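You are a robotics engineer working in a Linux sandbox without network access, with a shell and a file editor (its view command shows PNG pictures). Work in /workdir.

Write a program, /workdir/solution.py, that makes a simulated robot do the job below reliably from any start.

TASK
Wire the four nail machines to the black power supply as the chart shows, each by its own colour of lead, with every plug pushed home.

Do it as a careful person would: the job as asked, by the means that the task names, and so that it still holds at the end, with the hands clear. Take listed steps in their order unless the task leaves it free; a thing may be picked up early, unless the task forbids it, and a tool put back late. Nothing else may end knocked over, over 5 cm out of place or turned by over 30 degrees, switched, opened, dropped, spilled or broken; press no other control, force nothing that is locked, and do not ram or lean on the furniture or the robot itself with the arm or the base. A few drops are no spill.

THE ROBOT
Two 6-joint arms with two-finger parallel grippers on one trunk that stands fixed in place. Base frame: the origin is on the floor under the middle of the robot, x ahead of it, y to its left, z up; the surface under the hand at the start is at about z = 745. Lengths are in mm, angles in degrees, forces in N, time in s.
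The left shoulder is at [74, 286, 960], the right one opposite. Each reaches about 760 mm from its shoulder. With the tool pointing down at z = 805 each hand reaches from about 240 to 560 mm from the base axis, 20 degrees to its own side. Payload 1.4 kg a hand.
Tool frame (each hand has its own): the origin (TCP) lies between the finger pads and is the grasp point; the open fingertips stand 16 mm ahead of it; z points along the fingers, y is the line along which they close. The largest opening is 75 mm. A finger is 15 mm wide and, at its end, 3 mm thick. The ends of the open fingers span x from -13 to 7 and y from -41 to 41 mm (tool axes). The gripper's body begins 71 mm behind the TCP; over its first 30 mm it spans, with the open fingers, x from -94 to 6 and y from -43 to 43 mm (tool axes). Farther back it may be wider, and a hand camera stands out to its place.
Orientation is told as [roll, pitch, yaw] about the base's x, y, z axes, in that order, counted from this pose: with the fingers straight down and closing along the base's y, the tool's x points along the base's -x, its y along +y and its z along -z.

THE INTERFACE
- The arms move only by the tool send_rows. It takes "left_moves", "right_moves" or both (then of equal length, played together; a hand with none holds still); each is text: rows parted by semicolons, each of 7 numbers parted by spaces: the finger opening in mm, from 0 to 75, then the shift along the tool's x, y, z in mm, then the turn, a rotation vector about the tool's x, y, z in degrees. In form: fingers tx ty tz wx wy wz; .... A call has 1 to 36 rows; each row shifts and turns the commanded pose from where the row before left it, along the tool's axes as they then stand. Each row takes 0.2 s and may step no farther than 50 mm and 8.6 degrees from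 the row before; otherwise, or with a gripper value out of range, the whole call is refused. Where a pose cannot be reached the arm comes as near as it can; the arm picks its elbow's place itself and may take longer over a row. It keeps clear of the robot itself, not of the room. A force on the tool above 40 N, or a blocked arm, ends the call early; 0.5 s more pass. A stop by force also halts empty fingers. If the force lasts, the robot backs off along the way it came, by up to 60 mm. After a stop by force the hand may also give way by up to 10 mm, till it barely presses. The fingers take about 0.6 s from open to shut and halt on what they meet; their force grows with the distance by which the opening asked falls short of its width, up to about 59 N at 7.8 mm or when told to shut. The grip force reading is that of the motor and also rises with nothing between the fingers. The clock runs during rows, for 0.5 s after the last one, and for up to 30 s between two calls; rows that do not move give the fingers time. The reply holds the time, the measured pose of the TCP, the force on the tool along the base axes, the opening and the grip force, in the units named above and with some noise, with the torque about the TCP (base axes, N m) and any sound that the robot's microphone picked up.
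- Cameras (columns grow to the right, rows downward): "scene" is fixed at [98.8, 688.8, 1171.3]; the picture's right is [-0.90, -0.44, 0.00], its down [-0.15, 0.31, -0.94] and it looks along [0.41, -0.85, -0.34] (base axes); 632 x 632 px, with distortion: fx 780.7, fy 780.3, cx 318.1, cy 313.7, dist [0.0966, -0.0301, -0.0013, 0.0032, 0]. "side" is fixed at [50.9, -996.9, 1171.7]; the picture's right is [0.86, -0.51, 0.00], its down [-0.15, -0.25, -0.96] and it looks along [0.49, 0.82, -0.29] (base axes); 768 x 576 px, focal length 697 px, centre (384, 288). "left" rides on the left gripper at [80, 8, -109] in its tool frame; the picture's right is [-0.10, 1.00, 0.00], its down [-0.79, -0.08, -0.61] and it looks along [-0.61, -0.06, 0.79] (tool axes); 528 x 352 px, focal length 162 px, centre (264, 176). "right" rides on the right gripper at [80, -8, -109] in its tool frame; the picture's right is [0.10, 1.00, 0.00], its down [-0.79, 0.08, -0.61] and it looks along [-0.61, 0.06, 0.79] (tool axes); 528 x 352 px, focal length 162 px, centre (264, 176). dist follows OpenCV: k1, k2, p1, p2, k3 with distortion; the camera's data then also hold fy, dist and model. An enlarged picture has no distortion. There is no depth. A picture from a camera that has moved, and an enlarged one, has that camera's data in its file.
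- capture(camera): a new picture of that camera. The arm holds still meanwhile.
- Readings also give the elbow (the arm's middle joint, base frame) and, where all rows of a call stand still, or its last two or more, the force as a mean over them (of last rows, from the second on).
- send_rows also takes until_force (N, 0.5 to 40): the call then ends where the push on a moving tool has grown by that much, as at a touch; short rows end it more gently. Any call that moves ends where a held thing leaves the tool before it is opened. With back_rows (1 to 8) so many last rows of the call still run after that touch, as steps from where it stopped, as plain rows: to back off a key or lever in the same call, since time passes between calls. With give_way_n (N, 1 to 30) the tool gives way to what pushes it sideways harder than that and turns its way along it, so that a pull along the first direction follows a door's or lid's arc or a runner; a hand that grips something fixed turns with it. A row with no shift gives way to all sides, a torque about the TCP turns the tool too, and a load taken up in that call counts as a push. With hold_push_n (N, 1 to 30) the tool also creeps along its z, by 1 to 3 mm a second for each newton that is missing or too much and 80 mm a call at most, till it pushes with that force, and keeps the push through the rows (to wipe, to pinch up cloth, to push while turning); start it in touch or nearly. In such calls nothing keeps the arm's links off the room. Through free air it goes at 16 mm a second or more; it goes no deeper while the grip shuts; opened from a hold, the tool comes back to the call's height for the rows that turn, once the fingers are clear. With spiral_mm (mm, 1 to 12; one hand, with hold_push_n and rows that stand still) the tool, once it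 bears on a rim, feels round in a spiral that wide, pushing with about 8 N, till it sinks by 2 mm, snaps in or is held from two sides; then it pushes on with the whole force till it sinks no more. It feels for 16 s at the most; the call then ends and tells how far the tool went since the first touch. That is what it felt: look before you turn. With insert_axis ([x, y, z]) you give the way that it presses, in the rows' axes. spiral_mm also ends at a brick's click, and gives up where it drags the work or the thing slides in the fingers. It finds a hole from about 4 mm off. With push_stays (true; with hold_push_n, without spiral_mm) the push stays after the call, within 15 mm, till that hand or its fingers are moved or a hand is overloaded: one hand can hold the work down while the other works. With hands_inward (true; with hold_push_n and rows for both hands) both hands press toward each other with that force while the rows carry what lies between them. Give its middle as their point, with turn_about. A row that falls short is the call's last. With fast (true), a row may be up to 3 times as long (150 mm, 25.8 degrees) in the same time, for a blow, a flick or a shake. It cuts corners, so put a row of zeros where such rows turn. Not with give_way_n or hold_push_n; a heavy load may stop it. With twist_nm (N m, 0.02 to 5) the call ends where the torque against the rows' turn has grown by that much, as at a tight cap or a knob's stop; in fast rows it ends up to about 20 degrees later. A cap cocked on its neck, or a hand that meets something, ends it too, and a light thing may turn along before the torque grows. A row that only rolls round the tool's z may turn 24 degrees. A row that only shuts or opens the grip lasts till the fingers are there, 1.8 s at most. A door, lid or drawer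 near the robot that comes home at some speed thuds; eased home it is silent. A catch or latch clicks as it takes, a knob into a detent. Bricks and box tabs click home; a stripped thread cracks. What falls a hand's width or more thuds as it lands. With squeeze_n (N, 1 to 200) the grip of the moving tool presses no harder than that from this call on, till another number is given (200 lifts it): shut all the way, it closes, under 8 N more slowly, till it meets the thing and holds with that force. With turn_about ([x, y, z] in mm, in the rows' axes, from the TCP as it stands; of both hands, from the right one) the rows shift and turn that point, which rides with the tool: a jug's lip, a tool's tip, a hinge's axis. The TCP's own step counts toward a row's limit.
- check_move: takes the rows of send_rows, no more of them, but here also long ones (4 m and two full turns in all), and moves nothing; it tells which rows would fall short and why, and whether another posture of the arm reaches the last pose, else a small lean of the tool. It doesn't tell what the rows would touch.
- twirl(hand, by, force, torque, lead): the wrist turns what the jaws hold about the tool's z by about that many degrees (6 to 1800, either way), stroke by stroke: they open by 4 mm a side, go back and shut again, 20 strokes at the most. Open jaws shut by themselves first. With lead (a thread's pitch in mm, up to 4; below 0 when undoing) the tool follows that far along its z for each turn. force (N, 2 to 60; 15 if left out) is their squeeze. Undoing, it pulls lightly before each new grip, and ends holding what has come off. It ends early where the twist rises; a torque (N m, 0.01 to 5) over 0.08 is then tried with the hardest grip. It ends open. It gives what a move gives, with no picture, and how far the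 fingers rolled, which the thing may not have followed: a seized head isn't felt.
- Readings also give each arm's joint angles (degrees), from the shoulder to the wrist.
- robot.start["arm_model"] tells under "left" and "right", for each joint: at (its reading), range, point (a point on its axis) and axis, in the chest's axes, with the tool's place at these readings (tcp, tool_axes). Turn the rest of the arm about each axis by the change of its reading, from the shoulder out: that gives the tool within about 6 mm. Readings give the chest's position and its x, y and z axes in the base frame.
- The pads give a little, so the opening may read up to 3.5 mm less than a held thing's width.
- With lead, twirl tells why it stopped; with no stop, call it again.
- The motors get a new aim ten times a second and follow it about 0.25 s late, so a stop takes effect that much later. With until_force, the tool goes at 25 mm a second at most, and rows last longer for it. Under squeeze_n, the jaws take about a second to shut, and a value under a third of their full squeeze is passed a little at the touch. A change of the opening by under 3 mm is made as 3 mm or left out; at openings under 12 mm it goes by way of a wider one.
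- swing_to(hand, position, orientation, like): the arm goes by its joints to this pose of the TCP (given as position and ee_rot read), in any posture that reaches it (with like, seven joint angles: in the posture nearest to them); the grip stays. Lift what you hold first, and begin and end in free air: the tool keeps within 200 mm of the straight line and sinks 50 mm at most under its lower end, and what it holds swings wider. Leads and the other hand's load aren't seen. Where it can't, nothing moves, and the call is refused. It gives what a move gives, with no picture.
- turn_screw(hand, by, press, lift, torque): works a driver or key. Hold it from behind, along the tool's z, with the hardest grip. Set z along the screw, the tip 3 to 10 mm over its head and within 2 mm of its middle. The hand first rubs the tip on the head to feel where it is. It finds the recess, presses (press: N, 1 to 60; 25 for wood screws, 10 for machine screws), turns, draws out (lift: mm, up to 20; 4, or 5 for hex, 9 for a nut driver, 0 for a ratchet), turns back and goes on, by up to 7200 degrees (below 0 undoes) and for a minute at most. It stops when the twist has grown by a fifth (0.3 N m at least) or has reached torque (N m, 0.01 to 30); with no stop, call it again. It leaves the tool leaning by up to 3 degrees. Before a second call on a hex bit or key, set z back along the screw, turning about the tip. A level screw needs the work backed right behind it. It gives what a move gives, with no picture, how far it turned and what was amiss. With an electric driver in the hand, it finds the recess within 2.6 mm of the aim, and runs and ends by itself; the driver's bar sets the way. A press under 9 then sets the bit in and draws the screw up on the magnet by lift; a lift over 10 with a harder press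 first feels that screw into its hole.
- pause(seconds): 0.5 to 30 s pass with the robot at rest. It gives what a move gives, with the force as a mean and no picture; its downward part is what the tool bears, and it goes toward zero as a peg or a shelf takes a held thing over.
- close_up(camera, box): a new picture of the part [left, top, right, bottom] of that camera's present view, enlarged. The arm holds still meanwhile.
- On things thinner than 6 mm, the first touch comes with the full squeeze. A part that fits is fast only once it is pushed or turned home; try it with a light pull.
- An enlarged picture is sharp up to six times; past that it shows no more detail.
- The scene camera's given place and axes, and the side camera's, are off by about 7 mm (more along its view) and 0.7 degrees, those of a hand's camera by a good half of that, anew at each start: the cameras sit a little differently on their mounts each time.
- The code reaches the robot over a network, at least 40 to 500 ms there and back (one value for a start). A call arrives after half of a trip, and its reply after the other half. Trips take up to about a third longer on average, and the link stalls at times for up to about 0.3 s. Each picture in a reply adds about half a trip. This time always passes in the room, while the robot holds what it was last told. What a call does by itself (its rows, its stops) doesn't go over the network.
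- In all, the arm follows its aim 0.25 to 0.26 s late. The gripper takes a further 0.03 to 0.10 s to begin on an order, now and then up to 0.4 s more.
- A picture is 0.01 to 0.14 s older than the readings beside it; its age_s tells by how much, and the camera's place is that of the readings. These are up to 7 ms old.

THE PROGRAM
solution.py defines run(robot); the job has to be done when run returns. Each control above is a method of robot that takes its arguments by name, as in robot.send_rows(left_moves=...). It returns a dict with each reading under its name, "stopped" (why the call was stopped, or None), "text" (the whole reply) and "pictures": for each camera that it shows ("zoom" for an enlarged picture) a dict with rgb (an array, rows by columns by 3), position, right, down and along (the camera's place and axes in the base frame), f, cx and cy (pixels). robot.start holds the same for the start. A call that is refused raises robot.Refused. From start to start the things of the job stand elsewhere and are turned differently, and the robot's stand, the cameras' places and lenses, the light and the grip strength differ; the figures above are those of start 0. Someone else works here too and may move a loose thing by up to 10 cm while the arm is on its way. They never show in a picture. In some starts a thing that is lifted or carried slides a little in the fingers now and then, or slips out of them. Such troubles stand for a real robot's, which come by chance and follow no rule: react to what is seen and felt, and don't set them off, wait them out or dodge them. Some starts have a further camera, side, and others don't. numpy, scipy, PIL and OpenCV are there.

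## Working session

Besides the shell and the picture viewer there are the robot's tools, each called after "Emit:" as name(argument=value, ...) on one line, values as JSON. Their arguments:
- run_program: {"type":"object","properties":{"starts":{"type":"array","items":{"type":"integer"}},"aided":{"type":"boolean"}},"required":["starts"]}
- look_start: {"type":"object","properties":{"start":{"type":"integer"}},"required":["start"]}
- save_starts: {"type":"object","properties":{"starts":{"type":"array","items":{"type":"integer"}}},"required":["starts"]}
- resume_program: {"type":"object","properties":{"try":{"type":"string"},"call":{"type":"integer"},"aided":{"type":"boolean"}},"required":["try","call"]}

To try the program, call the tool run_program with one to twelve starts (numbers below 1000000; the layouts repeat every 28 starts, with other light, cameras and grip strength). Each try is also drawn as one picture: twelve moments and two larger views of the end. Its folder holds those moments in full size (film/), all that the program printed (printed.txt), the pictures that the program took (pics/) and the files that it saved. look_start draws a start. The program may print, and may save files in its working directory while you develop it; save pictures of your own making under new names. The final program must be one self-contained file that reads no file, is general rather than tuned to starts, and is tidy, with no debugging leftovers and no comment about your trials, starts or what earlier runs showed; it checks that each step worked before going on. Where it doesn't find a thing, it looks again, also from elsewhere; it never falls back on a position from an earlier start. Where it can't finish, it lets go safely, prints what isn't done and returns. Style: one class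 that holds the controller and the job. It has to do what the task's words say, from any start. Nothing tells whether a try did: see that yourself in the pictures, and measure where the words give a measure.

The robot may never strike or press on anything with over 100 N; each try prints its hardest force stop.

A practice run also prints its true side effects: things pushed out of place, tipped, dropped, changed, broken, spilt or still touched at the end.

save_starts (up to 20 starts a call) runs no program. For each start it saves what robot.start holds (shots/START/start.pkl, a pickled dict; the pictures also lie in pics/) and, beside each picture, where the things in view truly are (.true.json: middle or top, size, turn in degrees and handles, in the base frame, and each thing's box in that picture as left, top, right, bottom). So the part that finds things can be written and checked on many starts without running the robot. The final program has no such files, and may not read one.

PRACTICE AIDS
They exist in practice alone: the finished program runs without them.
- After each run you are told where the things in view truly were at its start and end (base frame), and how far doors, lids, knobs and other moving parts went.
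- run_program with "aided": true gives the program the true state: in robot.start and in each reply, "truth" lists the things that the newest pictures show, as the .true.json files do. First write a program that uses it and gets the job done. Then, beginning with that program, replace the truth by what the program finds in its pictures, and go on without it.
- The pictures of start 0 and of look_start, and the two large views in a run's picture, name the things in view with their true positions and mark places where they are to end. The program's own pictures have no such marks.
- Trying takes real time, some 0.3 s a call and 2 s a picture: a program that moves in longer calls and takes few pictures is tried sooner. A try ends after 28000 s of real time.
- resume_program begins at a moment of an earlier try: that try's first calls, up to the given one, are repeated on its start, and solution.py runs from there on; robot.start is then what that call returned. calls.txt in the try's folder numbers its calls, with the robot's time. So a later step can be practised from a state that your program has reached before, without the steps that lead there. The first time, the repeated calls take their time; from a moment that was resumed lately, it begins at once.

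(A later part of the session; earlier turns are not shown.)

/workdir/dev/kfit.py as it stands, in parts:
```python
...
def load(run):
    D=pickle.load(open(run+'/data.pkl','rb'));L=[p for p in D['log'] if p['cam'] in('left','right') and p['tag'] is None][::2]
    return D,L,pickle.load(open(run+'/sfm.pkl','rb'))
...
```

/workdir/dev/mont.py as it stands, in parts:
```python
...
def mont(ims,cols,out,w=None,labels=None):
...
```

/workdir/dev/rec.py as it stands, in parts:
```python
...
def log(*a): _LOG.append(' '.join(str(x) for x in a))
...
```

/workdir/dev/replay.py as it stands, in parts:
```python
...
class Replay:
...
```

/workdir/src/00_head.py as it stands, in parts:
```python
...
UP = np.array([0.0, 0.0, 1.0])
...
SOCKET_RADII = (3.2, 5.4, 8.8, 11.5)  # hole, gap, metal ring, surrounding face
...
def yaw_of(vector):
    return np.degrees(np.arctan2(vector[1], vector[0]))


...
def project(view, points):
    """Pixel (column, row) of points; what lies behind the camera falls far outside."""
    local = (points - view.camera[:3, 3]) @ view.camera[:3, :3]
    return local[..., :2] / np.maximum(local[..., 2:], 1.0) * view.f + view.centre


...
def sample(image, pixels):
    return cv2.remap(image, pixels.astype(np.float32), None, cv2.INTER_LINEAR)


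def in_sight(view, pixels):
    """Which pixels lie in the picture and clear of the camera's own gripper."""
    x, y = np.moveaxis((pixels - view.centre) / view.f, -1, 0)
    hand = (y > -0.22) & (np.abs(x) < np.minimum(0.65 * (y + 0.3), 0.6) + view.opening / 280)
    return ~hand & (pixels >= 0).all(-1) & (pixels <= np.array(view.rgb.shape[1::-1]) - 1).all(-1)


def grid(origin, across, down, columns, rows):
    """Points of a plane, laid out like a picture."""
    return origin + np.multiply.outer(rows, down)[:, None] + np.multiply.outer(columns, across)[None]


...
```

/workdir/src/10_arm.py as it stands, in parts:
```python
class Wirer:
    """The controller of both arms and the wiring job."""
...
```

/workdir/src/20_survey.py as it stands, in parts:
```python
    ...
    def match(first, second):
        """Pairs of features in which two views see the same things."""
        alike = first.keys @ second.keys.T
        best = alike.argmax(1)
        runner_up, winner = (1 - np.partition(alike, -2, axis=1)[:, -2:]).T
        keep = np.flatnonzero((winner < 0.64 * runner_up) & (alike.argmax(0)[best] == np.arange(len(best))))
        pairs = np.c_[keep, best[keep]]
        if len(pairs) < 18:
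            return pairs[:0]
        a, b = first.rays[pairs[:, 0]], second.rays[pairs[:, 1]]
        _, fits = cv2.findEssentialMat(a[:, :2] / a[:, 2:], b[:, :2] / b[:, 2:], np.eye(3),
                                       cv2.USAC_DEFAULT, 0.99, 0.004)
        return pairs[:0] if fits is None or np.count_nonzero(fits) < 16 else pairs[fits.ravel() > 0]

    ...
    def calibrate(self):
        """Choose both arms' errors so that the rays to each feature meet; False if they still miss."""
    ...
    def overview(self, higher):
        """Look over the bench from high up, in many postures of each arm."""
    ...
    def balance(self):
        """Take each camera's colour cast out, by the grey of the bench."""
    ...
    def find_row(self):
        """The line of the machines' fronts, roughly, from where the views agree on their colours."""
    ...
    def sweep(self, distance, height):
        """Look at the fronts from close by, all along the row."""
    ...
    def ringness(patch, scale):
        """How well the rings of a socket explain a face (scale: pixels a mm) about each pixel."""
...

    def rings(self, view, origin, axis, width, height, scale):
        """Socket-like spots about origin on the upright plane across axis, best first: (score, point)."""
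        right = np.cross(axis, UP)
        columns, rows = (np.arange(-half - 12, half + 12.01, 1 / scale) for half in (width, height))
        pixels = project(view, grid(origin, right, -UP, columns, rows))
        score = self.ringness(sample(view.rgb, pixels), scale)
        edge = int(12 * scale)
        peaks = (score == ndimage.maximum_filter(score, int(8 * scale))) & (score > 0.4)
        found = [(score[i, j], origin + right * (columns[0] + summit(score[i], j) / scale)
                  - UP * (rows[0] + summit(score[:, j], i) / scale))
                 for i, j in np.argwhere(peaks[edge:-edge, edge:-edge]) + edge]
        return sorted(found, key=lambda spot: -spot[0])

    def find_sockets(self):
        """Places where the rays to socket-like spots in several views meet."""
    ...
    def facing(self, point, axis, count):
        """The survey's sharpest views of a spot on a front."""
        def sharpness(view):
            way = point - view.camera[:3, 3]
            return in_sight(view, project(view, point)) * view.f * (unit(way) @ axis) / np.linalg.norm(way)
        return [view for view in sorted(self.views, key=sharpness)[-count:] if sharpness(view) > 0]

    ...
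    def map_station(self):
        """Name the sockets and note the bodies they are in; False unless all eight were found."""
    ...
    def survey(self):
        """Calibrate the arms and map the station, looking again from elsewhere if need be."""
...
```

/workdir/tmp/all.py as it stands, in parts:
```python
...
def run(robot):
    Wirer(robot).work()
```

```bash
cd /workdir && cat src/30_plugs.py src/90_end.py build.sh dev/rec.py dev/x.py dev/replay.py dev/mont.py
```

```text
    # ---- plugs

    @staticmethod
    def outline(view, shoulder, axis):
        """Points on a plug's silhouette: their places along the axis, the points, and outward normals."""
        side = unit(np.cross(axis, view.camera[:3, 3] - shoulder))
        angles = np.linspace(0, 2 * np.pi, 40, endpoint=False)
        circle = np.outer(np.cos(angles), side) + np.outer(np.sin(angles), np.cross(axis, side))
        hulls, kept = [], []
        for part in (BODY, RELIEF):
            points = np.concatenate([shoulder + along * axis + radius * circle for along, radius in part])
            hulls.append(points[cv2.convexHull(project(view, points).astype(np.float32), returnPoints=False)[:, 0]])
        for hull, cover, count in zip(hulls, hulls[::-1], (72, 28)):
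            loop = np.vstack([hull, hull[:1]])
            way = np.r_[0, np.cumsum(np.linalg.norm(np.diff(project(view, loop), axis=0), axis=1))]
            points = np.array([np.interp(np.arange(count) * way[-1] / count, way, c) for c in loop.T]).T
            pixels = project(view, points)
            normals = unit((np.roll(pixels, -1, 0) - np.roll(pixels, 1, 0))[:, ::-1] * [1, -1])
            normals *= np.sign(np.sum(normals * (pixels - pixels.mean(0))))
            cover = project(view, cover).astype(np.float32)
            gap = np.array([-cv2.pointPolygonTest(cover, tuple(pixel), True) for pixel in pixels])
            along = (points - shoulder) @ axis
            keep = (gap > way[-1] / count / 2) & (along > RELIEF[1][0] + 0.5)
            kept.append((along[keep], points[keep], normals[keep]))
        return [np.concatenate(column) for column in zip(*kept)]

    def fit_plug(self, views, colour, shoulder, axis, doubt, slack=0.4, search=(4, 3, 2, 1.5, 1.2, 1.2)):
        """Fit a plug's silhouette to its paint's edges in some views.

        doubt is how far the first guess may be off: along the axis, sideways and upward in mm, then in yaw
        and pitch in degrees. Every view but the first may be out of place by slack.
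        """
        maps = [cv2.GaussianBlur(strength(view.rgb, LEADS[colour]), (0, 0), 0.7) for view in views]
        left = unit(np.cross(UP, axis))
        frame = np.array([axis, left, np.cross(axis, left)])
        spread = np.r_[doubt[:3], np.radians(doubt[3:]), [1e-3] * 3, [slack] * (3 * len(views) - 3)]
        state = np.zeros(len(spread))
        for span in search:
            place, way = shoulder + state[:3] @ frame, unit(axis + state[3:5] @ frame[1:])
            normal, pull, scores = np.diag(spread ** -2), -state / spread ** 2, []
            for k, (view, paint) in enumerate(zip(views, maps)):
                own = slice(5 + 3 * k, 8 + 3 * k)
                along, points, outward = self.outline(view, place + state[own], way)
                pixels = project(view, points)
                gain = np.array([np.sum((project(view, points + d) - pixels) * outward, 1) for d in np.eye(3)]).T
                size = np.linalg.norm(gain, axis=1)
                steps = np.arange(-span - 0.5, span + 0.51, 0.125)
                values = sample(paint, pixels[:, None] + (outward * size[:, None])[:, None] * steps[:, None])
                falls = values[:, :-8] - values[:, 8:]
                best = (falls * (1 - 0.4 * (steps[4:-4] / span) ** 2)).argmax(1)
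                off = np.array([summit(fall, index) for fall, index in zip(falls, best)]) * 0.125 - span
                level = max(0.1, np.median(values[:, 0])) * np.minimum(1, size / 3)
                clear = np.clip(falls[np.arange(len(best)), best] / level * 4 - 0.6, 0, 1)
                weight = clear / (1 + (off / (0.3 * span)) ** 2) ** 2 / (0.35 ** 2 + (0.5 / size) ** 2)
                slope = np.zeros((len(off), len(state)))
                slope[:, own] = gain / size[:, None]
                slope[:, :3] = slope[:, own] @ frame.T
                slope[:, 3:5] = slope[:, 1:3] * along[:, None]
                normal += slope.T @ (slope * weight[:, None])
                pull += slope.T @ (off * weight)
                scores.append(np.mean(clear * (np.abs(off) < 0.6 + 0.4 / size)))
            state = state + np.linalg.solve(normal, pull)
        return Record(colour=colour, shoulder=shoulder + state[:3] @ frame,
                      axis=unit(axis + state[3:5] @ frame[1:]), scores=np.array(scores))

    def spot_plugs(self, view, colour):
        """The plugs of a colour that a view shows lying on the bench."""
        eye = view.camera[:3, 3]
        span = np.arange(-1.5 * eye[2] - 60, 1.5 * eye[2] + 60)
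        points = grid(np.r_[eye[:2], PLUG_RADIUS], heading(0), heading(90), span, span)
        mask = sample(painted(view.rgb, LEADS[colour]).astype(np.float32), project(view, points)) > 0.5
        width = cv2.GaussianBlur(cv2.distanceTransform(mask.astype(np.uint8), cv2.DIST_L2, 5), (0, 0), 1.0)
        cores = points[(width > 3.4) & (width == ndimage.maximum_filter(width, 7))]
        paint = np.minimum(1, strength(view.rgb, LEADS[colour]) / 0.18)
        inner = [(a, s) for a in (-3, -10, -18, -25) for s in (-4, 0, 4)] + [(a, 0) for a in (-31, -35, -39, -43)]
        outer = [(a, s) for a in (-3, -14, -25) for s in (-8.5, 8.5)] + [(a, s) for a in (-40, -44) for s in (-5, 5)]
        guesses = []
        for core in cores:
            axes = np.array([heading(yaw) for yaw in range(0, 360, 12)])[:, None, None]
            ray = unit(core - eye)
            lead = 2.5 + PLUG_RADIUS * np.abs(axes @ ray) / np.sqrt(1 - (axes @ ray) ** 2)
            sides = unit(np.cross(axes, ray))
            shoulders = core + axes * np.arange(2, 25, 3)[:, None, None]

            def held(spots, ahead=0):
                along, across = np.array(spots, float).T[..., None]
                pixels = project(view, shoulders + axes * (along + ahead) + sides * across)
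                return sample(paint, pixels.reshape(-1, len(spots), 2)).mean(1).reshape(pixels.shape[:2])

            score = held(inner) - 0.5 * held(outer) - 0.5 * held([(0, -3), (0, 0), (0, 3)], lead[..., None])
            i, j = np.unravel_index(score.argmax(), score.shape)
            guesses.append((score[i, j], shoulders[i, j, 0], axes[i, 0, 0]))
        plugs = []
        for score, shoulder, axis in sorted(guesses, key=lambda guess: -guess[0])[:12]:
            if score > 0.5 and all(np.linalg.norm(shoulder - 14 * axis - self.middle(plug)) > 11 for plug in plugs):
                plugs.append(self.fit_plug([view], colour, shoulder, axis, (6, 6, 2, 12, 3)))
                plugs[-1].shape = score
        return [plug for plug in plugs if plug.scores[0] > 0.45
                and in_sight(view, project(view, plug.shoulder + np.outer([8, -44], plug.axis))).all()]

    @staticmethod
    def middle(plug):
        return plug.shoulder + plug.axis * BODY[1][0] / 2


def run(robot):
    Wirer(robot).work()
#!/bin/bash
cd /workdir; if [ -z "$1" ]; then cat src/*.py > solution.py; else cat src/*.py dev/rec.py dev/$1.py > solution.py; fi; python3 -m py_compile solution.py


import pickle as _pk, time as _tm, traceback as _tb
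np.set_printoptions(precision=2, suppress=True, linewidth=200)
_LOG = []
def log(*a): _LOG.append(' '.join(str(x) for x in a))
class Rec:
    def __init__(s, robot):
        s.r = robot; s.start = robot.start; s.Refused = robot.Refused; s.calls = []; s.last = robot.start
    def __getattr__(s, name):
        def f(**k):
            r = getattr(s.r, name)(**k)
            c = dict(r); c['pictures'] = {n: {a: (cv2.imencode('.png', b)[1] if a == 'rgb' else b) for a, b in p.items()} for n, p in r['pictures'].items()}
            s.calls.append((name, k, c)); s.last = r
            if r['stopped']: log('  STOP', len(s.calls), r['stopped'])
            return r
        return f
def run(robot):
    r = Rec(robot)
    try: main(r)
    except Exception: print(_tb.format_exc()[-1200:])
    _pk.dump((robot.start, r.calls), open('rec.pkl', 'wb'))
    open('log.txt', 'w').write('\n'.join(_LOG) + '\n')
def truth(r, name):
    return [(t['centre'], t.get('yaw'), t.get('tilt')) for t in r.last.get('truth', []) if t['name'] == name]
def main(r):
    w = Wirer(r); t = _tm.process_time()
    ok = w.survey(); log(ok, _tm.process_time() - t, w.dbg2, w.dbg3, w.dbg4)
    for s in w.inlets + w.outlets: log(s.name, s.centre, round(yaw_of(s.axis), 1))
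    L, R = w.arms
    w.park(R)
    w.travel(L, pose(attitude(0, 0), [420, 20, 130]))
    ps = w.spot_plugs(w.look(L), 'green'); log([(p.shoulder, yaw_of(p.axis), p.scores) for p in ps])
    p = max(ps, key=lambda p: p.shoulder[0])
    def grasp(p): return pose(attitude(yaw_of(p.axis), TILT), p.shoulder - GRIP_BACK * p.axis + 10.5 * UP)
    L.opening = 26; vs = []
    for h in (75, 25):
        (w.travel(L, shifted(grasp(p), h * UP)) if h > 50 else w.move(L, [shifted(grasp(p), h * UP)]))
        vs.insert(0, w.look(L, w.middle(p), 4))
        p = w.fit_plug(vs, 'green', p.shoulder, p.axis, (4, 4, 2, 5, 1.5)); log(p)
    G = grasp(p)
    w.move(L, [shifted(G, 6 * UP)]); w.settle(L, shifted(G, 6 * UP), 0.8)
    for k in range(5):
        w.nudge(L, -2 * UP); log('down', -difference(G, w.tool(L))[0], L.force)
    w.look(L, w.middle(p), 5)
    w.grip(L, 0, 2); log('grip', L.width, r.last['left_grip_force'], -difference(G, w.tool(L))[0])
    T = w.tool(L); sh = apply(inverse(T), p.shoulder); ax = T[:3, :3].T @ p.axis; log('inhand', sh, ax); sh[1] = ax[1] = 0
    w.look(L, w.middle(p), 5)
    s = w.inlets[3]
    def at(gap, up=0):
        Q = attitude(yaw_of(s.axis), np.degrees(np.arctan2(ax[2], -ax[0])))
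        return pose(Q, s.centre - (gap + BARREL) * s.axis + up * UP - Q @ sh)
    w.travel(L, at(40, 25))
    w.travel(R, pose(attitude(80, 45), s.centre - 90 * s.axis + 150 * w.row.right + 45 * UP))
    def inspect():
        T = w.tool(L); m = apply(T, sh - 14 * ax)
        vs = [w.look(L, m, 5), w.look(R, m, 6)]; T = vs[0].tool
        q = w.fit_plug(vs, 'green', apply(T, sh), T[:3, :3] @ ax, (3, 1, 3, 1, 8), slack=1.5)
        log('inhand', apply(inverse(T), q.shoulder), T[:3, :3].T @ q.axis, q.scores, q.shoulder - s.centre, truth(r, 'green plug'))
        return apply(inverse(T), q.shoulder), T[:3, :3].T @ q.axis
    sh, ax = inspect()
    w.look(L, s.centre, 4)
    for gap, up in ((40, 0), (30, -12), (20, 0), (6, 0)):
        w.move(L, [at(gap, up)]); v = w.look(L, s.centre, 5); log(gap, up, [(round(a, 2), b - s.centre) for a, b in w.rings(v, s.centre, s.axis, 6, 6, 3)])
    w.settle(L, at(4), 0.5, 6)
    F = np.array([s.axis, np.cross(UP, s.axis), UP])
    def state(tag):
        T = w.tool(L); log(tag, F @ (apply(T, sh) - s.centre), F @ (apply(T, sh + BARREL * ax) - s.centre), np.degrees(difference(T, at(0))[1]), L.force, r.last.get('sound', ''), r.last['text'].split('\n')[-1][:80] if 'chest axes' not in r.last['text'].split('\n')[-1] else '')
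    state('pre')
    for k in range(16):
        ok = w.nudge(L, 2.5 * s.axis); state(k)
        if k % 4 == 3: w.look(R, s.centre - 15 * s.axis, 6); log(truth(r, 'green plug'))
        if not ok or L.force @ s.axis < -30: break
    w.nudge(L, -(L.aim - L.read)[:3, 3]); state('relax')
    w.grip(L, 26, 2); state('open')
    w.move(L, [shifted(w.tool(L), 40 * UP - 15 * s.axis)])
    w.look(L, s.centre, 5); w.look(R, s.centre - 15 * s.axis, 6); log(truth(r, 'green plug'))
import pickle,cv2,glob,sys,numpy as np,time
sys.path.insert(0,'/workdir/dev');from mont import mont
np.set_printoptions(precision=2,suppress=True,linewidth=200)
exec(compile(''.join(open(f).read() for f in sorted(glob.glob('/workdir/src/*.py'))),'/workdir/tmp/all.py','exec'))
open('/workdir/tmp/all.py','w').write(''.join(open(f).read() for f in sorted(glob.glob('/workdir/src/*.py'))))
class End(Exception): pass
class Replay:
    class Refused(Exception): pass
    def __init__(s,run): s.start,s.calls=pickle.load(open(run+'/rec.pkl','rb'));s.i=0
    def __getattr__(s,name):
        if name.startswith('__'): raise AttributeError(name)
        def f(**k):
            if s.i>=len(s.calls): raise End()
            n,kk,r=s.calls[s.i];s.i+=1
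            if n!=name: raise End(f'{s.i}: {n} != {name}')
            r=dict(r);r['pictures']={n:{a:(cv2.imdecode(b,1) if a=='rgb' else b) for a,b in p.items()} for n,p in r['pictures'].items()}
            s.last=r;return r
        return f
import sys,cv2,numpy as np
def mont(ims,cols,out,w=None,labels=None):
    if w is None: w=max(i.shape[1] for i in ims)
    ims=[cv2.resize(i,(w,int(i.shape[0]*w/i.shape[1])),interpolation=cv2.INTER_AREA if i.shape[1]>w else cv2.INTER_CUBIC) for i in ims]
    h=max(i.shape[0] for i in ims)
    rows=(len(ims)+cols-1)//cols
    M=np.zeros((rows*h,cols*w,3),np.uint8)
    for k,i in enumerate(ims):
        r,c=divmod(k,cols)
        M[r*h:r*h+i.shape[0],c*w:(c+1)*w]=i
        if labels: cv2.putText(M,str(labels[k]),(c*w+3,r*h+14),0,0.5,(0,255,255),1)
    cv2.imwrite(out,M)
if __name__=='__main__':
    out,cols,w=sys.argv[1],int(sys.argv[2]),int(sys.argv[3])
    fs=sys.argv[4:]
    mont([cv2.imread(f) for f in fs],cols,out,w or None,['/'.join(f.split('/')[-3:]).replace('pics/','')[-32:] for f in fs])
```

```bash
cd /workdir && cat > dev/t4.py <<'E'
from replay import *
import cProfile,pstats
r=Replay(sys.argv[1]);w=Wirer(r)
om=Wirer.map_station
def ms(self):
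    t=time.process_time();ok=om(self);print('map',ok,r.i,time.process_time()-t,self.dbg3);return ok
Wirer.map_station=ms
of=Wirer.find_sockets
def fs(self):
    t=time.process_time();p=of(self);print('sock',np.array(p),time.process_time()-t);return p
Wirer.find_sockets=fs
oc=Wirer.calibrate
def ca(self):
    t=time.process_time();p=oc(self);print('cal',p,r.i,self.dbg[1:],time.process_time()-t);return p
Wirer.calibrate=ca
cProfile.run('print(w.survey(),r.i,w.dbg2)','/tmp/p')
pstats.Stats('/tmp/p').sort_stats('cumtime').print_stats(18)
E
OMP_NUM_THREADS=1 OPENBLAS_NUM_THREADS=1 python3 dev/t4.py runs/006_start0 | cut -c1-220; cat runs/006_start0/log.txt | cut -c1-250; tail -3 runs/006_start0/calls.txt
```

```text
cal True 38 (741, np.float64(0.0012217802479228695)) 3.411979421
cal True 79 (4708, np.float64(0.0015313154677767476)) 8.614068379000003
sock [[ 502.46  103.28   29.68]
 [ 567.63  -26.82   29.48]
 [ 569.02  -68.81   29.58]
 [ 573.01 -153.12   29.27]
 [ 497.49  253.64   30.23]
 [ 570.72 -110.91   29.62]] 6.242590334999996
map False 79 6.2697537000000025 [array([126., 125., 119.]), array([29.5, 30. , 32.5]), array([25., 26., 27.]), array([26., 26., 28.]), array([134.,  94., 101.]), array([26., 26., 28.])]
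cal True 120 (9581, np.float64(0.0013477674165466905)) 13.98869160400001
sock [[ 567.59  -26.8    29.06]
 [ 502.43  103.31   29.08]
 [ 568.98  -68.86   29.25]
 [ 572.7  -153.01   29.14]
 [ 570.61 -110.9    29.26]
 [ 497.08  253.61   29.69]
 [ 524.11 -437.69   29.58]] 10.337440935000004
map False 120 10.381846468000006 [array([29.5, 30. , 32. ]), array([126., 125., 119.]), array([25., 26., 27.]), array([26., 27., 28.]), array([26., 27., 28.]), array([137.,  97., 103.]), array([47., 84., 84.])]
cal True 158 (12673, np.float64(0.0014800433225677229)) 17.399771199000014
cal True 199 (15246, np.float64(0.0015075964673945978)) 22.39439527800002
sock [[ 568.38  -27.52   28.29]
 [ 503.3   102.83   28.33]
 [ 572.97 -153.72   28.43]
 [ 571.16 -111.63   28.47]
 [ 569.49  -69.53   28.49]
 [ 498.22  253.42   28.87]
 [ 524.01 -438.52   29.01]
 [ 517.69 -288.31   29.48]] 18.157311944000014
map True 199 56.756536531999984 [array([30. , 30.5, 32. ]), array([126., 125., 119.]), array([25., 26., 28.]), array([25., 26., 28.]), array([24., 25., 27.]), array([137.,  97., 103.]), array([48., 84., 84.]), array([68.
True 199 (array([0.79, 0.81, 0.78]), array([ 534.34,  261.5 ,  544.12, -271.83,  560.56, -448.19]))
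Sun Jan  3 00:25:06 2027    /tmp/p

         28553283 function calls (28550459 primitive calls) in 256.403 seconds

   Ordered by: cumulative time
   List reduced from 755 to 18 due to restriction <18>

   ncalls  tottime  percall  cumtime  percall filename:lineno(function)
     36/1    0.000    0.000  256.403  256.403 {built-in method builtins.exec}
        1    0.000    0.000  256.403  256.403 <string>:1(<module>)
        1    0.000    0.000  256.403  256.403 /workdir/tmp/all.py:682(survey)
      114    0.317    0.003  113.665    0.997 /workdir/tmp/all.py:412(remember)
     6441   12.016    0.002  102.859    0.016 /workdir/tmp/all.py:426(match)
        3    0.131    0.044   89.720   29.907 /workdir/tmp/all.py:539(sweep)
     4340   76.898    0.018   76.898    0.018 {findEssentialMat}
        3    0.000    0.000   71.917   23.972 /workdir/dev/t4.py:5(ms)
        3    0.001    0.000   71.913   23.971 /workdir/tmp/all.py:658(map_station)
        5    0.002    0.000   65.832   13.166 /workdir/dev/t4.py:13(ca)
        5    0.391    0.078   65.830   13.166 /workdir/tmp/all.py:452(calibrate)
     1710    2.609    0.002   64.796    0.038 /workdir/tmp/all.py:460(misses)
   114609    2.377    0.000   58.401    0.001 /workdir/tmp/all.py:406(locate)
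   114749    3.306    0.000   52.915    0.000 /workdir/tmp/all.py:271(correction)
   230701   20.309    0.000   38.301    0.000 /workdir/tmp/all.py:235(chain)
        1    0.101    0.101   36.053   36.053 /workdir/tmp/all.py:629(level_bench)
      300    1.058    0.004   34.758    0.116 /workdir/tmp/all.py:762(spot_plugs)
        3    0.000    0.000   34.748   11.583 /workdir/dev/t4.py:9(fs)


True 218.41426609400003 (array([0.79, 0.81, 0.78]), array([ 534.34,  261.5 ,  544.12, -271.83,  560.56, -448.19])) [array([30. , 30.5, 32. ]), array([126., 125., 119.]), array([25., 26., 28.]), array([25., 26., 28.]), array([24., 25., 27.]), array([1
nail drill [497.58 253.4   33.41] 1.9
wax warmer [ 517.03 -288.33   34.05] 2.0
brush cleaner [ 523.37 -438.54   33.6 ] 2.6
dust fan [502.67 102.81  32.86] 1.4
outlet 1 [567.74 -27.54  34.01] 2.1
outlet 2 [568.84 -69.55  34.2 ] 2.1
outlet 3 [ 570.52 -111.65   34.19] 2.1
outlet 4 [ 572.33 -153.74   34.16] 2.1
[(array([319.98,   3.04,   4.86]), np.float64(-84.97387419279917), array([0.92])), (array([364.9 ,   6.97,   5.37]), np.float64(-84.9652173628139), array([0.95]))]
namespace(colour='green', shoulder=array([367.05,   8.23,   5.47]), axis=array([ 0.09, -1.  , -0.01]), scores=array([1.]))
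namespace(colour='green', shoulder=array([366.85,   8.45,   4.84]), axis=array([ 0.09, -1.  , -0.01]), scores=array([1., 1.]))
down [ 1.44 -0.38  6.  ] [-0.4  0.1  0.7]
down [ 1.27 -0.39  4.61] [-0.5  0.2  1.2]
down [ 1.68 -0.76  2.59] [ 0.5 -0.3  0.5]
down [ 2.31 -0.73  0.86] [-3.9  2.4  4.9]
down [ 2.31 -0.67  0.95] [-2.4  1.9  3.7]
grip 11.1 58.8 [ 3.32 -1.32  1.5 ]
inhand [-9.56 -3.31 21.74] [-0.81 -0.    0.59]
inhand [-10.61  -0.25  22.48] [-0.81 -0.    0.59] [0.81 0.12] [-48.58  -3.5   27.54] [([332.0, 17.0, 751.0], 16.0, 90), ([452.0, 99.0, 806.0], 96.0, 90)]
40 0 []
30 -12 []
20 0 []
6 0 []
pre [-13.82   0.14  -1.55] [-4.82  0.13 -1.57] [ 0.07  0.16 -0.02] [ 0.  -0.3 -1.2]  
0 [-12.46   0.7   -0.75] [-3.46  0.7  -0.78] [0.14 0.17 0.04] [-1.5  0.1  0.6]  
1 [-8.85 -0.09  1.61] [ 0.15 -0.08  1.63] [-0.02 -0.13  0.12] [-3.4  1.   0.1]  
2 [-7.95  0.14  1.23] [1.05 0.11 1.2 ] [ 0.05  0.19 -0.12] [-4.1  0.9 -1.5]  
3 [-7.58  0.21  0.63] [1.42 0.18 0.54] [ 0.2   0.6  -0.19] [-3.1  1.1 -0.2]  
[([332.0, 17.0, 751.0], 67.0, 90), ([492.0, 101.0, 779.0], 88.0, 90)]
4 [-7.02  0.26 -0.04] [ 1.97  0.21 -0.18] [ 0.29  0.9  -0.32] [-4.7  0.8  0.9]  
5 [-6.99  0.38  0.05] [ 2.01  0.31 -0.17] [ 0.45  1.41 -0.4 ] [-4.5  2.4  1.1]  
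6 [-6.89  0.52  0.06] [ 2.11  0.43 -0.22] [ 0.61  1.81 -0.57] [-4.9  0.6  2.1]  
7 [-6.72  0.48  0.02] [ 2.27  0.36 -0.34] [ 0.77  2.32 -0.75] [-6.2  1.1  3.5]  
[([332.0, 17.0, 751.0], 67.0, 90), ([493.0, 101.0, 779.0], 63.0, 88)]
8 [-6.55  0.8  -0.12] [ 2.44  0.64 -0.56] [ 0.86  2.84 -0.98] [-8.6  1.8  4.6]  
9 [-6.41  0.84  0.04] [ 2.57  0.69 -0.45] [ 1.03  3.13 -0.96] [-7.2  1.2  3.9]  
10 [-6.43  1.01 -0.15] [ 2.55  0.83 -0.7 ] [ 1.12  3.53 -1.1 ] [-7.4  0.7  4.2]  
11 [-6.    1.63  0.04] [ 2.97  1.45 -0.61] [ 1.38  4.13 -1.12] [-8.6  0.8  3.8]  
[([332.0, 17.0, 751.0], 67.0, 90), ([493.0, 102.0, 780.0], 39.0, 86)]
12 [-5.9   1.61 -0.26] [ 3.07  1.43 -0.97] [ 1.56  4.54 -1.21] [-9.   1.5  6. ]  
13 [-5.82  1.85 -0.28] [ 3.14  1.65 -1.09] [ 1.84  5.23 -1.34] [-11.2   2.1   8.6]  
14 [-5.54  2.11 -0.39] [ 3.42  1.89 -1.28] [ 1.94  5.73 -1.48] [-13.7   2.9   8.1]  
15 [-5.45  2.07 -0.28] [ 3.49  1.83 -1.23] [ 2.04  6.13 -1.62] [-12.2   0.5   9. ]  
[([332.0, 17.0, 751.0], 67.0, 90), ([493.0, 102.0, 780.0], 22.0, 84)]
relax [-6.55  1.7   0.24] [2.44 1.59 0.09] [-0.38  0.94 -0.67] [ 2.8 -2.2 -0.4]  
open [-5.91  2.53  0.17] [3.09 2.46 0.02] [-0.06  0.94 -0.44] [1.3 0.1 0.4]  
[([332.0, 17.0, 751.0], 67.0, 90), ([493.0, 104.0, 773.0], 147.0, 102)]
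261 516.4 s send_rows
262 516.6 s close_up
263 517.0 s close_up
```

View /workdir/start0/pics/000_scene.png

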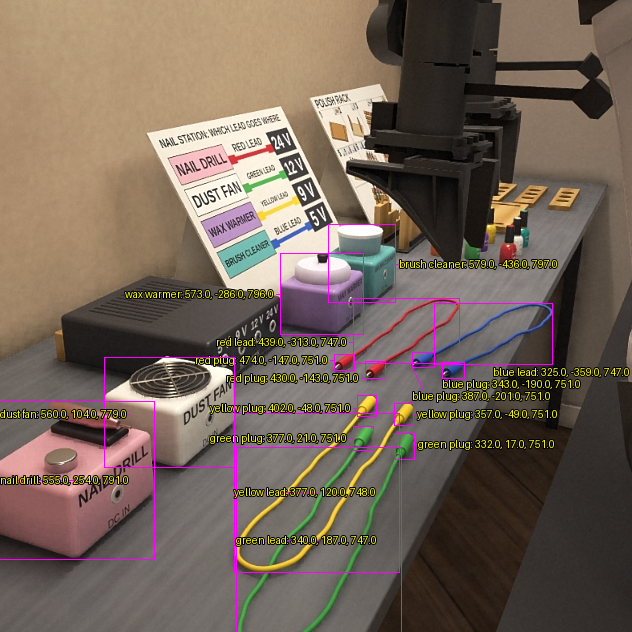

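```bash
cd /workdir && ls runs/006_start0/pics | sed -n 30,62p | tr '\n' ' '; python3 dev/mont.py tmp/m.png 4 400 $(ls runs/006_start0/pics/*.png | sed -n 37,48p)
```

```text
029_right.png 032_right.json 032_right.png 034_right.json 034_right.png 037_right.json 037_right.png 039_right.json 039_right.png 042_right.json 042_right.png 044_right.json 044_right.png 047_right.json 047_right.png 051_left.json 051_left.png 052_zoom.json 052_zoom.png 055_left.json 055_left.png 056_zoom.json 056_zoom.png 058_left.json 058_left.png 059_zoom.json 059_zoom.png 062_left.json 062_left.png 063_zoom.json 063_zoom.png 065_left.json 065_left.png 
```

View /workdir/tmp/m.png

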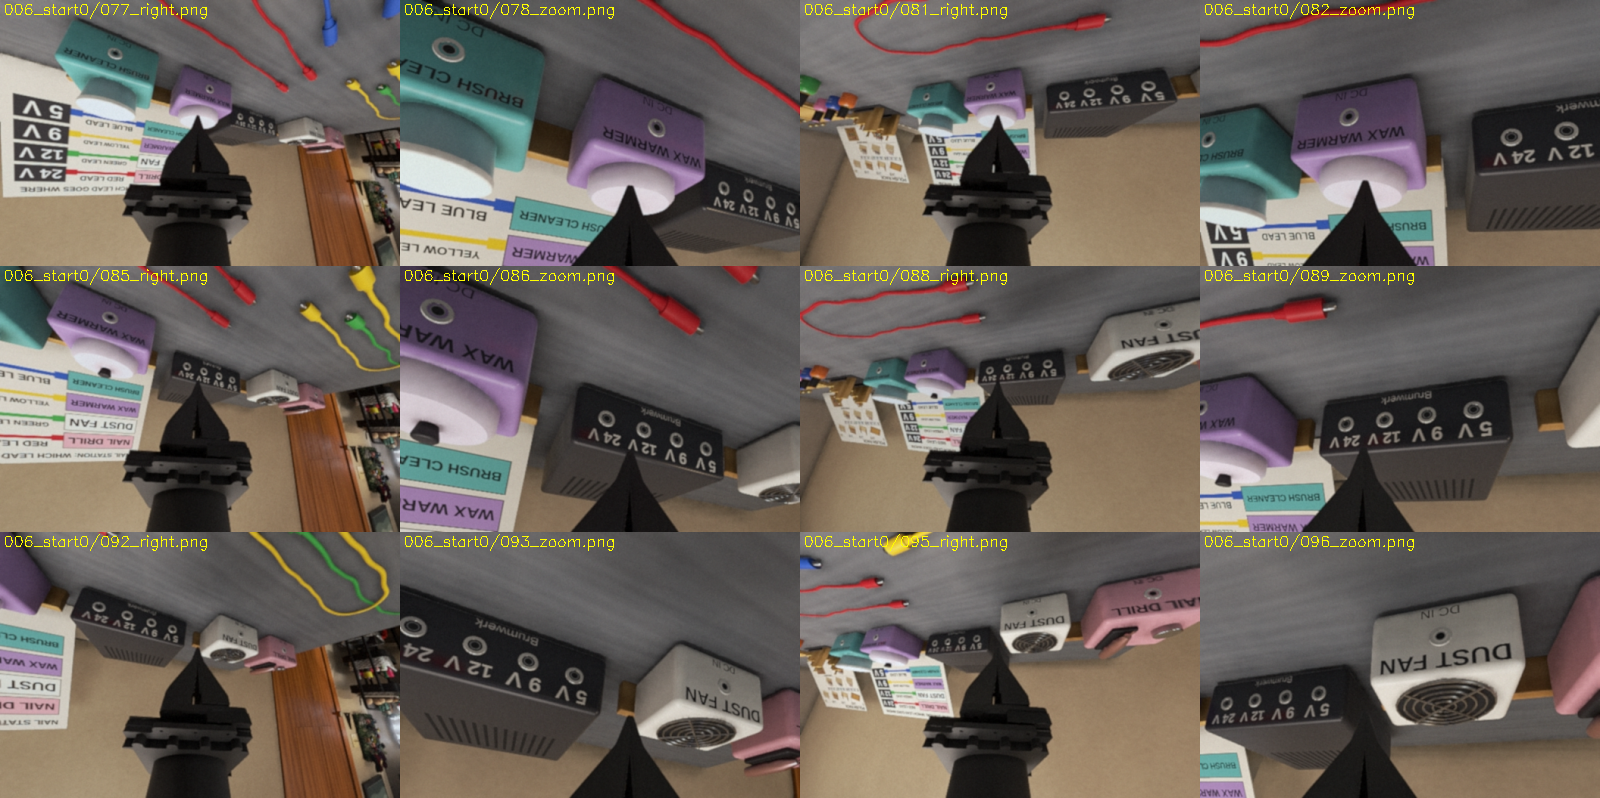

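```bash
cd /workdir && python3 - <<'E'
import re
s=open('src/20_survey.py').read()
s=s.replace("cv2.USAC_DEFAULT, 0.99, 0.004)","cv2.USAC_FAST, 0.99, 0.004, 100)")
open('src/20_survey.py','w').write(s)
E
cat > dev/t5.py <<'E'
from replay import *
r=Replay(sys.argv[1]);w=Wirer(r)
t=time.process_time()
w.overview(0);w.calibrate();w.balance();w.row=w.find_row();w.sweep(60,130);w.calibrate();print(w.dbg[1:],time.process_time()-t)
w.robot=None
pickle.dump(w.__dict__,open('tmp/w6.pkl','wb'))
E
export OMP_NUM_THREADS=1 OPENBLAS_NUM_THREADS=1; python3 dev/t5.py runs/006_start0
cat > dev/t6.py <<'E'
from replay import *
w=Wirer.__new__(Wirer);w.__dict__=pickle.load(open('tmp/w6.pkl','rb'))
P=np.array([[497.5,253.6,30.2],[502.5,103.3,29.7],[567.6,-26.8,29.5],[517.7,-288.3,29.5],[524,-438,29.5]])
ims=[];lab=[]
for p in P:
  vs=w.facing(p,w.row.ahead,10)
  for v in vs[::-1]:
    a=np.arange(-20,20.01,1.)
    im=sample(v.rgb,project(v,grid(p,w.row.right,-UP,a,a)))
    sc=w.ringness(im,1.0)[16:25,16:25].max()
    ims.append(im[...,::-1]);lab.append('%.2f'%sc)
mont(ims,10,'tmp/m.png',140,lab)
E
python3 dev/t6.py
```

```text
(4637, np.float64(0.001472758166898561)) 18.43351884
```

View /workdir/tmp/m.png

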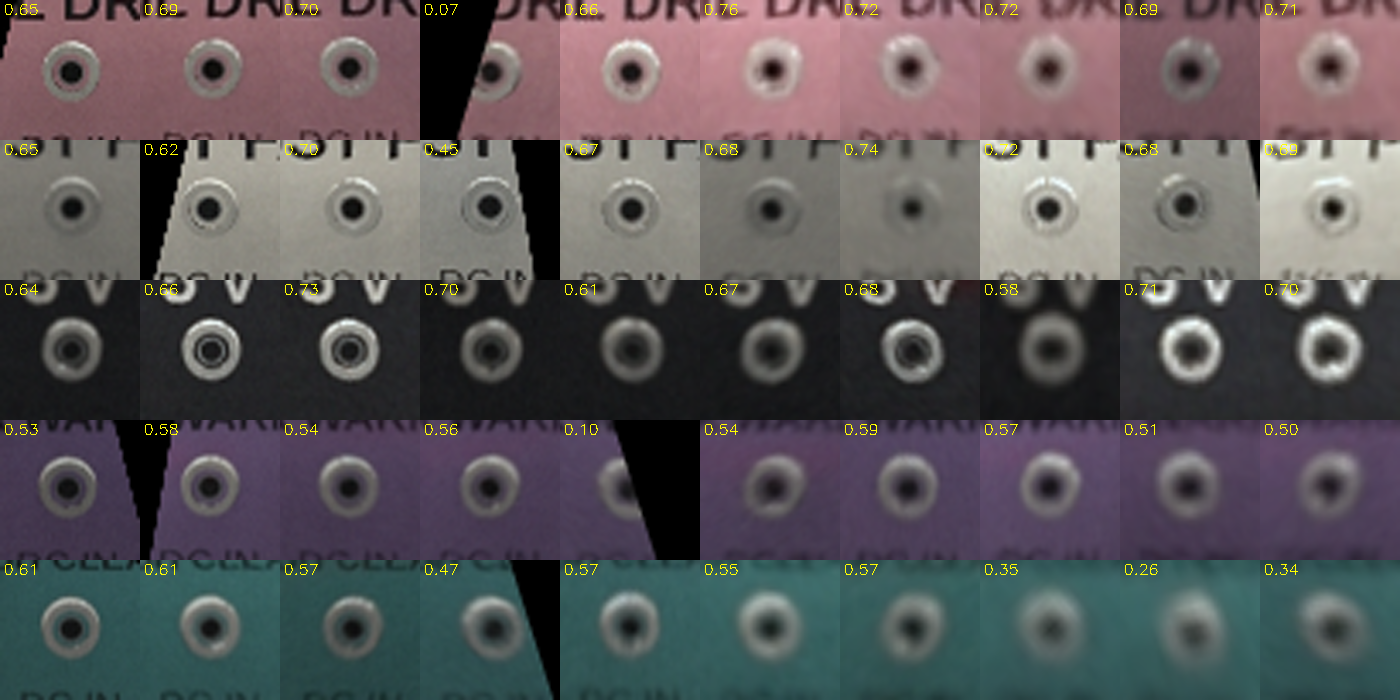

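```bash
cd /workdir && python3 - <<'E'
s=open('src/20_survey.py').read()
a=s.index("    @staticmethod\n    def ringness");b=s.index("    def rings(")
s=s[:a]+'''    @staticmethod
    def ringness(patch, clear, scale):
        """How well the rings of a socket explain the clear part of a face (scale: pixels a mm) about each pixel."""
        reach = np.arange(-int(12 * scale), int(12 * scale) + 1) / scale
        radius = np.hypot(*np.meshgrid(reach, reach))
        zones = np.diff([0 * radius] + [np.clip((edge - radius) * scale + 0.5, 0, 1) for edge in SOCKET_RADII], axis=0)
        tones = np.log(patch / 100 + 0.15)
        layers = (np.dstack([tones, np.sum(tones ** 2, 2), np.ones(clear.shape)]) * clear[..., None]).astype(np.float32)
        sums = np.array([cv2.filter2D(layers, -1, zone / zones.sum()) for zone in zones])
        areas = np.maximum(sums[..., 4], 1e-4)
        flat = np.sum(sums[..., :3].sum(0) ** 2, 2) / areas.sum(0)
        explained = np.sum(np.sum(sums[..., :3] ** 2, 3) / areas, 0) - flat
        hole, _, ring, _ = sums[..., :3].mean(3) / areas
        seen = np.min(areas / (zones.sum((1, 2), keepdims=True) / zones.sum()), 0)
        return explained / (sums[..., 3].sum(0) - flat + 0.004 * areas.sum(0)) * (ring > hole + 0.2) * (seen > 0.3)

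'''+s[b:]
s=s.replace("score = self.ringness(sample(view.rgb, pixels), scale)","score = self.ringness(sample(view.rgb, pixels), in_sight(view, pixels), scale)")
open('src/20_survey.py','w').write(s)
E
sed -i 's/sc=w.ringness(im,1.0)/sc=w.ringness(im,in_sight(v,project(v,grid(p,w.row.right,-UP,a,a))),1.0)/' dev/t6.py
cat >> dev/t6.py <<'E'
print(np.array(lab).reshape(5,10))
t=time.process_time();print(np.array(w.find_sockets()),time.process_time()-t)
t=time.process_time();print(w.map_station(),time.process_time()-t,w.dbg4)
for s in w.inlets + w.outlets: print(s.name, s.centre, round(yaw_of(s.axis), 1))
E
export OMP_NUM_THREADS=1 OPENBLAS_NUM_THREADS=1; python3 dev/t6.py
```

```text
[['0.76' '0.79' '0.77' '0.76' '0.75' '0.73' '0.74' '0.74' '0.75' '0.74']
 ['0.74' '0.78' '0.78' '0.81' '0.77' '0.74' '0.72' '0.78' '0.75' '0.70']
 ['0.67' '0.69' '0.75' '0.70' '0.64' '0.66' '0.70' '0.56' '0.70' '0.68']
 ['0.66' '0.72' '0.67' '0.67' '0.69' '0.63' '0.67' '0.68' '0.61' '0.59']
 ['0.69' '0.70' '0.66' '0.60' '0.64' '0.62' '0.62' '0.40' '0.32' '0.42']]
[[ 567.81  -27.2    29.49]
 [ 502.67  102.95   29.86]
 [ 572.94 -153.56   29.44]
 [ 571.04 -111.33   29.53]
 [ 497.74  253.48   30.1 ]
 [ 569.06  -69.22   29.71]
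 [ 517.62 -288.16   30.44]
 [ 524.2  -438.52   30.08]
 [ 556.45  284.49   52.23]] 16.625225794
True 25.919650598000004 (np.float64(-4.2145203670943445), array([-1.04, -0.01]), array([-0.55,  0.02, -0.25, -0.74,  0.04,  0.28,  0.12,  0.06,  0.88, -0.01,  1.06,  0.88,  0.43, -0.73, -0.76, -0.28]))
nail drill [497.14 253.47  33.44] 1.4
wax warmer [ 517.01 -288.17   34.01] 2.7
brush cleaner [ 523.6  -438.53   33.74] 2.3
dust fan [502.08 102.94  33.26] 2.8
outlet 1 [567.21 -27.21  34.04] 2.4
outlet 2 [568.46 -69.23  34.28] 2.4
outlet 3 [ 570.44 -111.33   34.11] 2.4
outlet 4 [ 572.34 -153.57   34.06] 2.4
```

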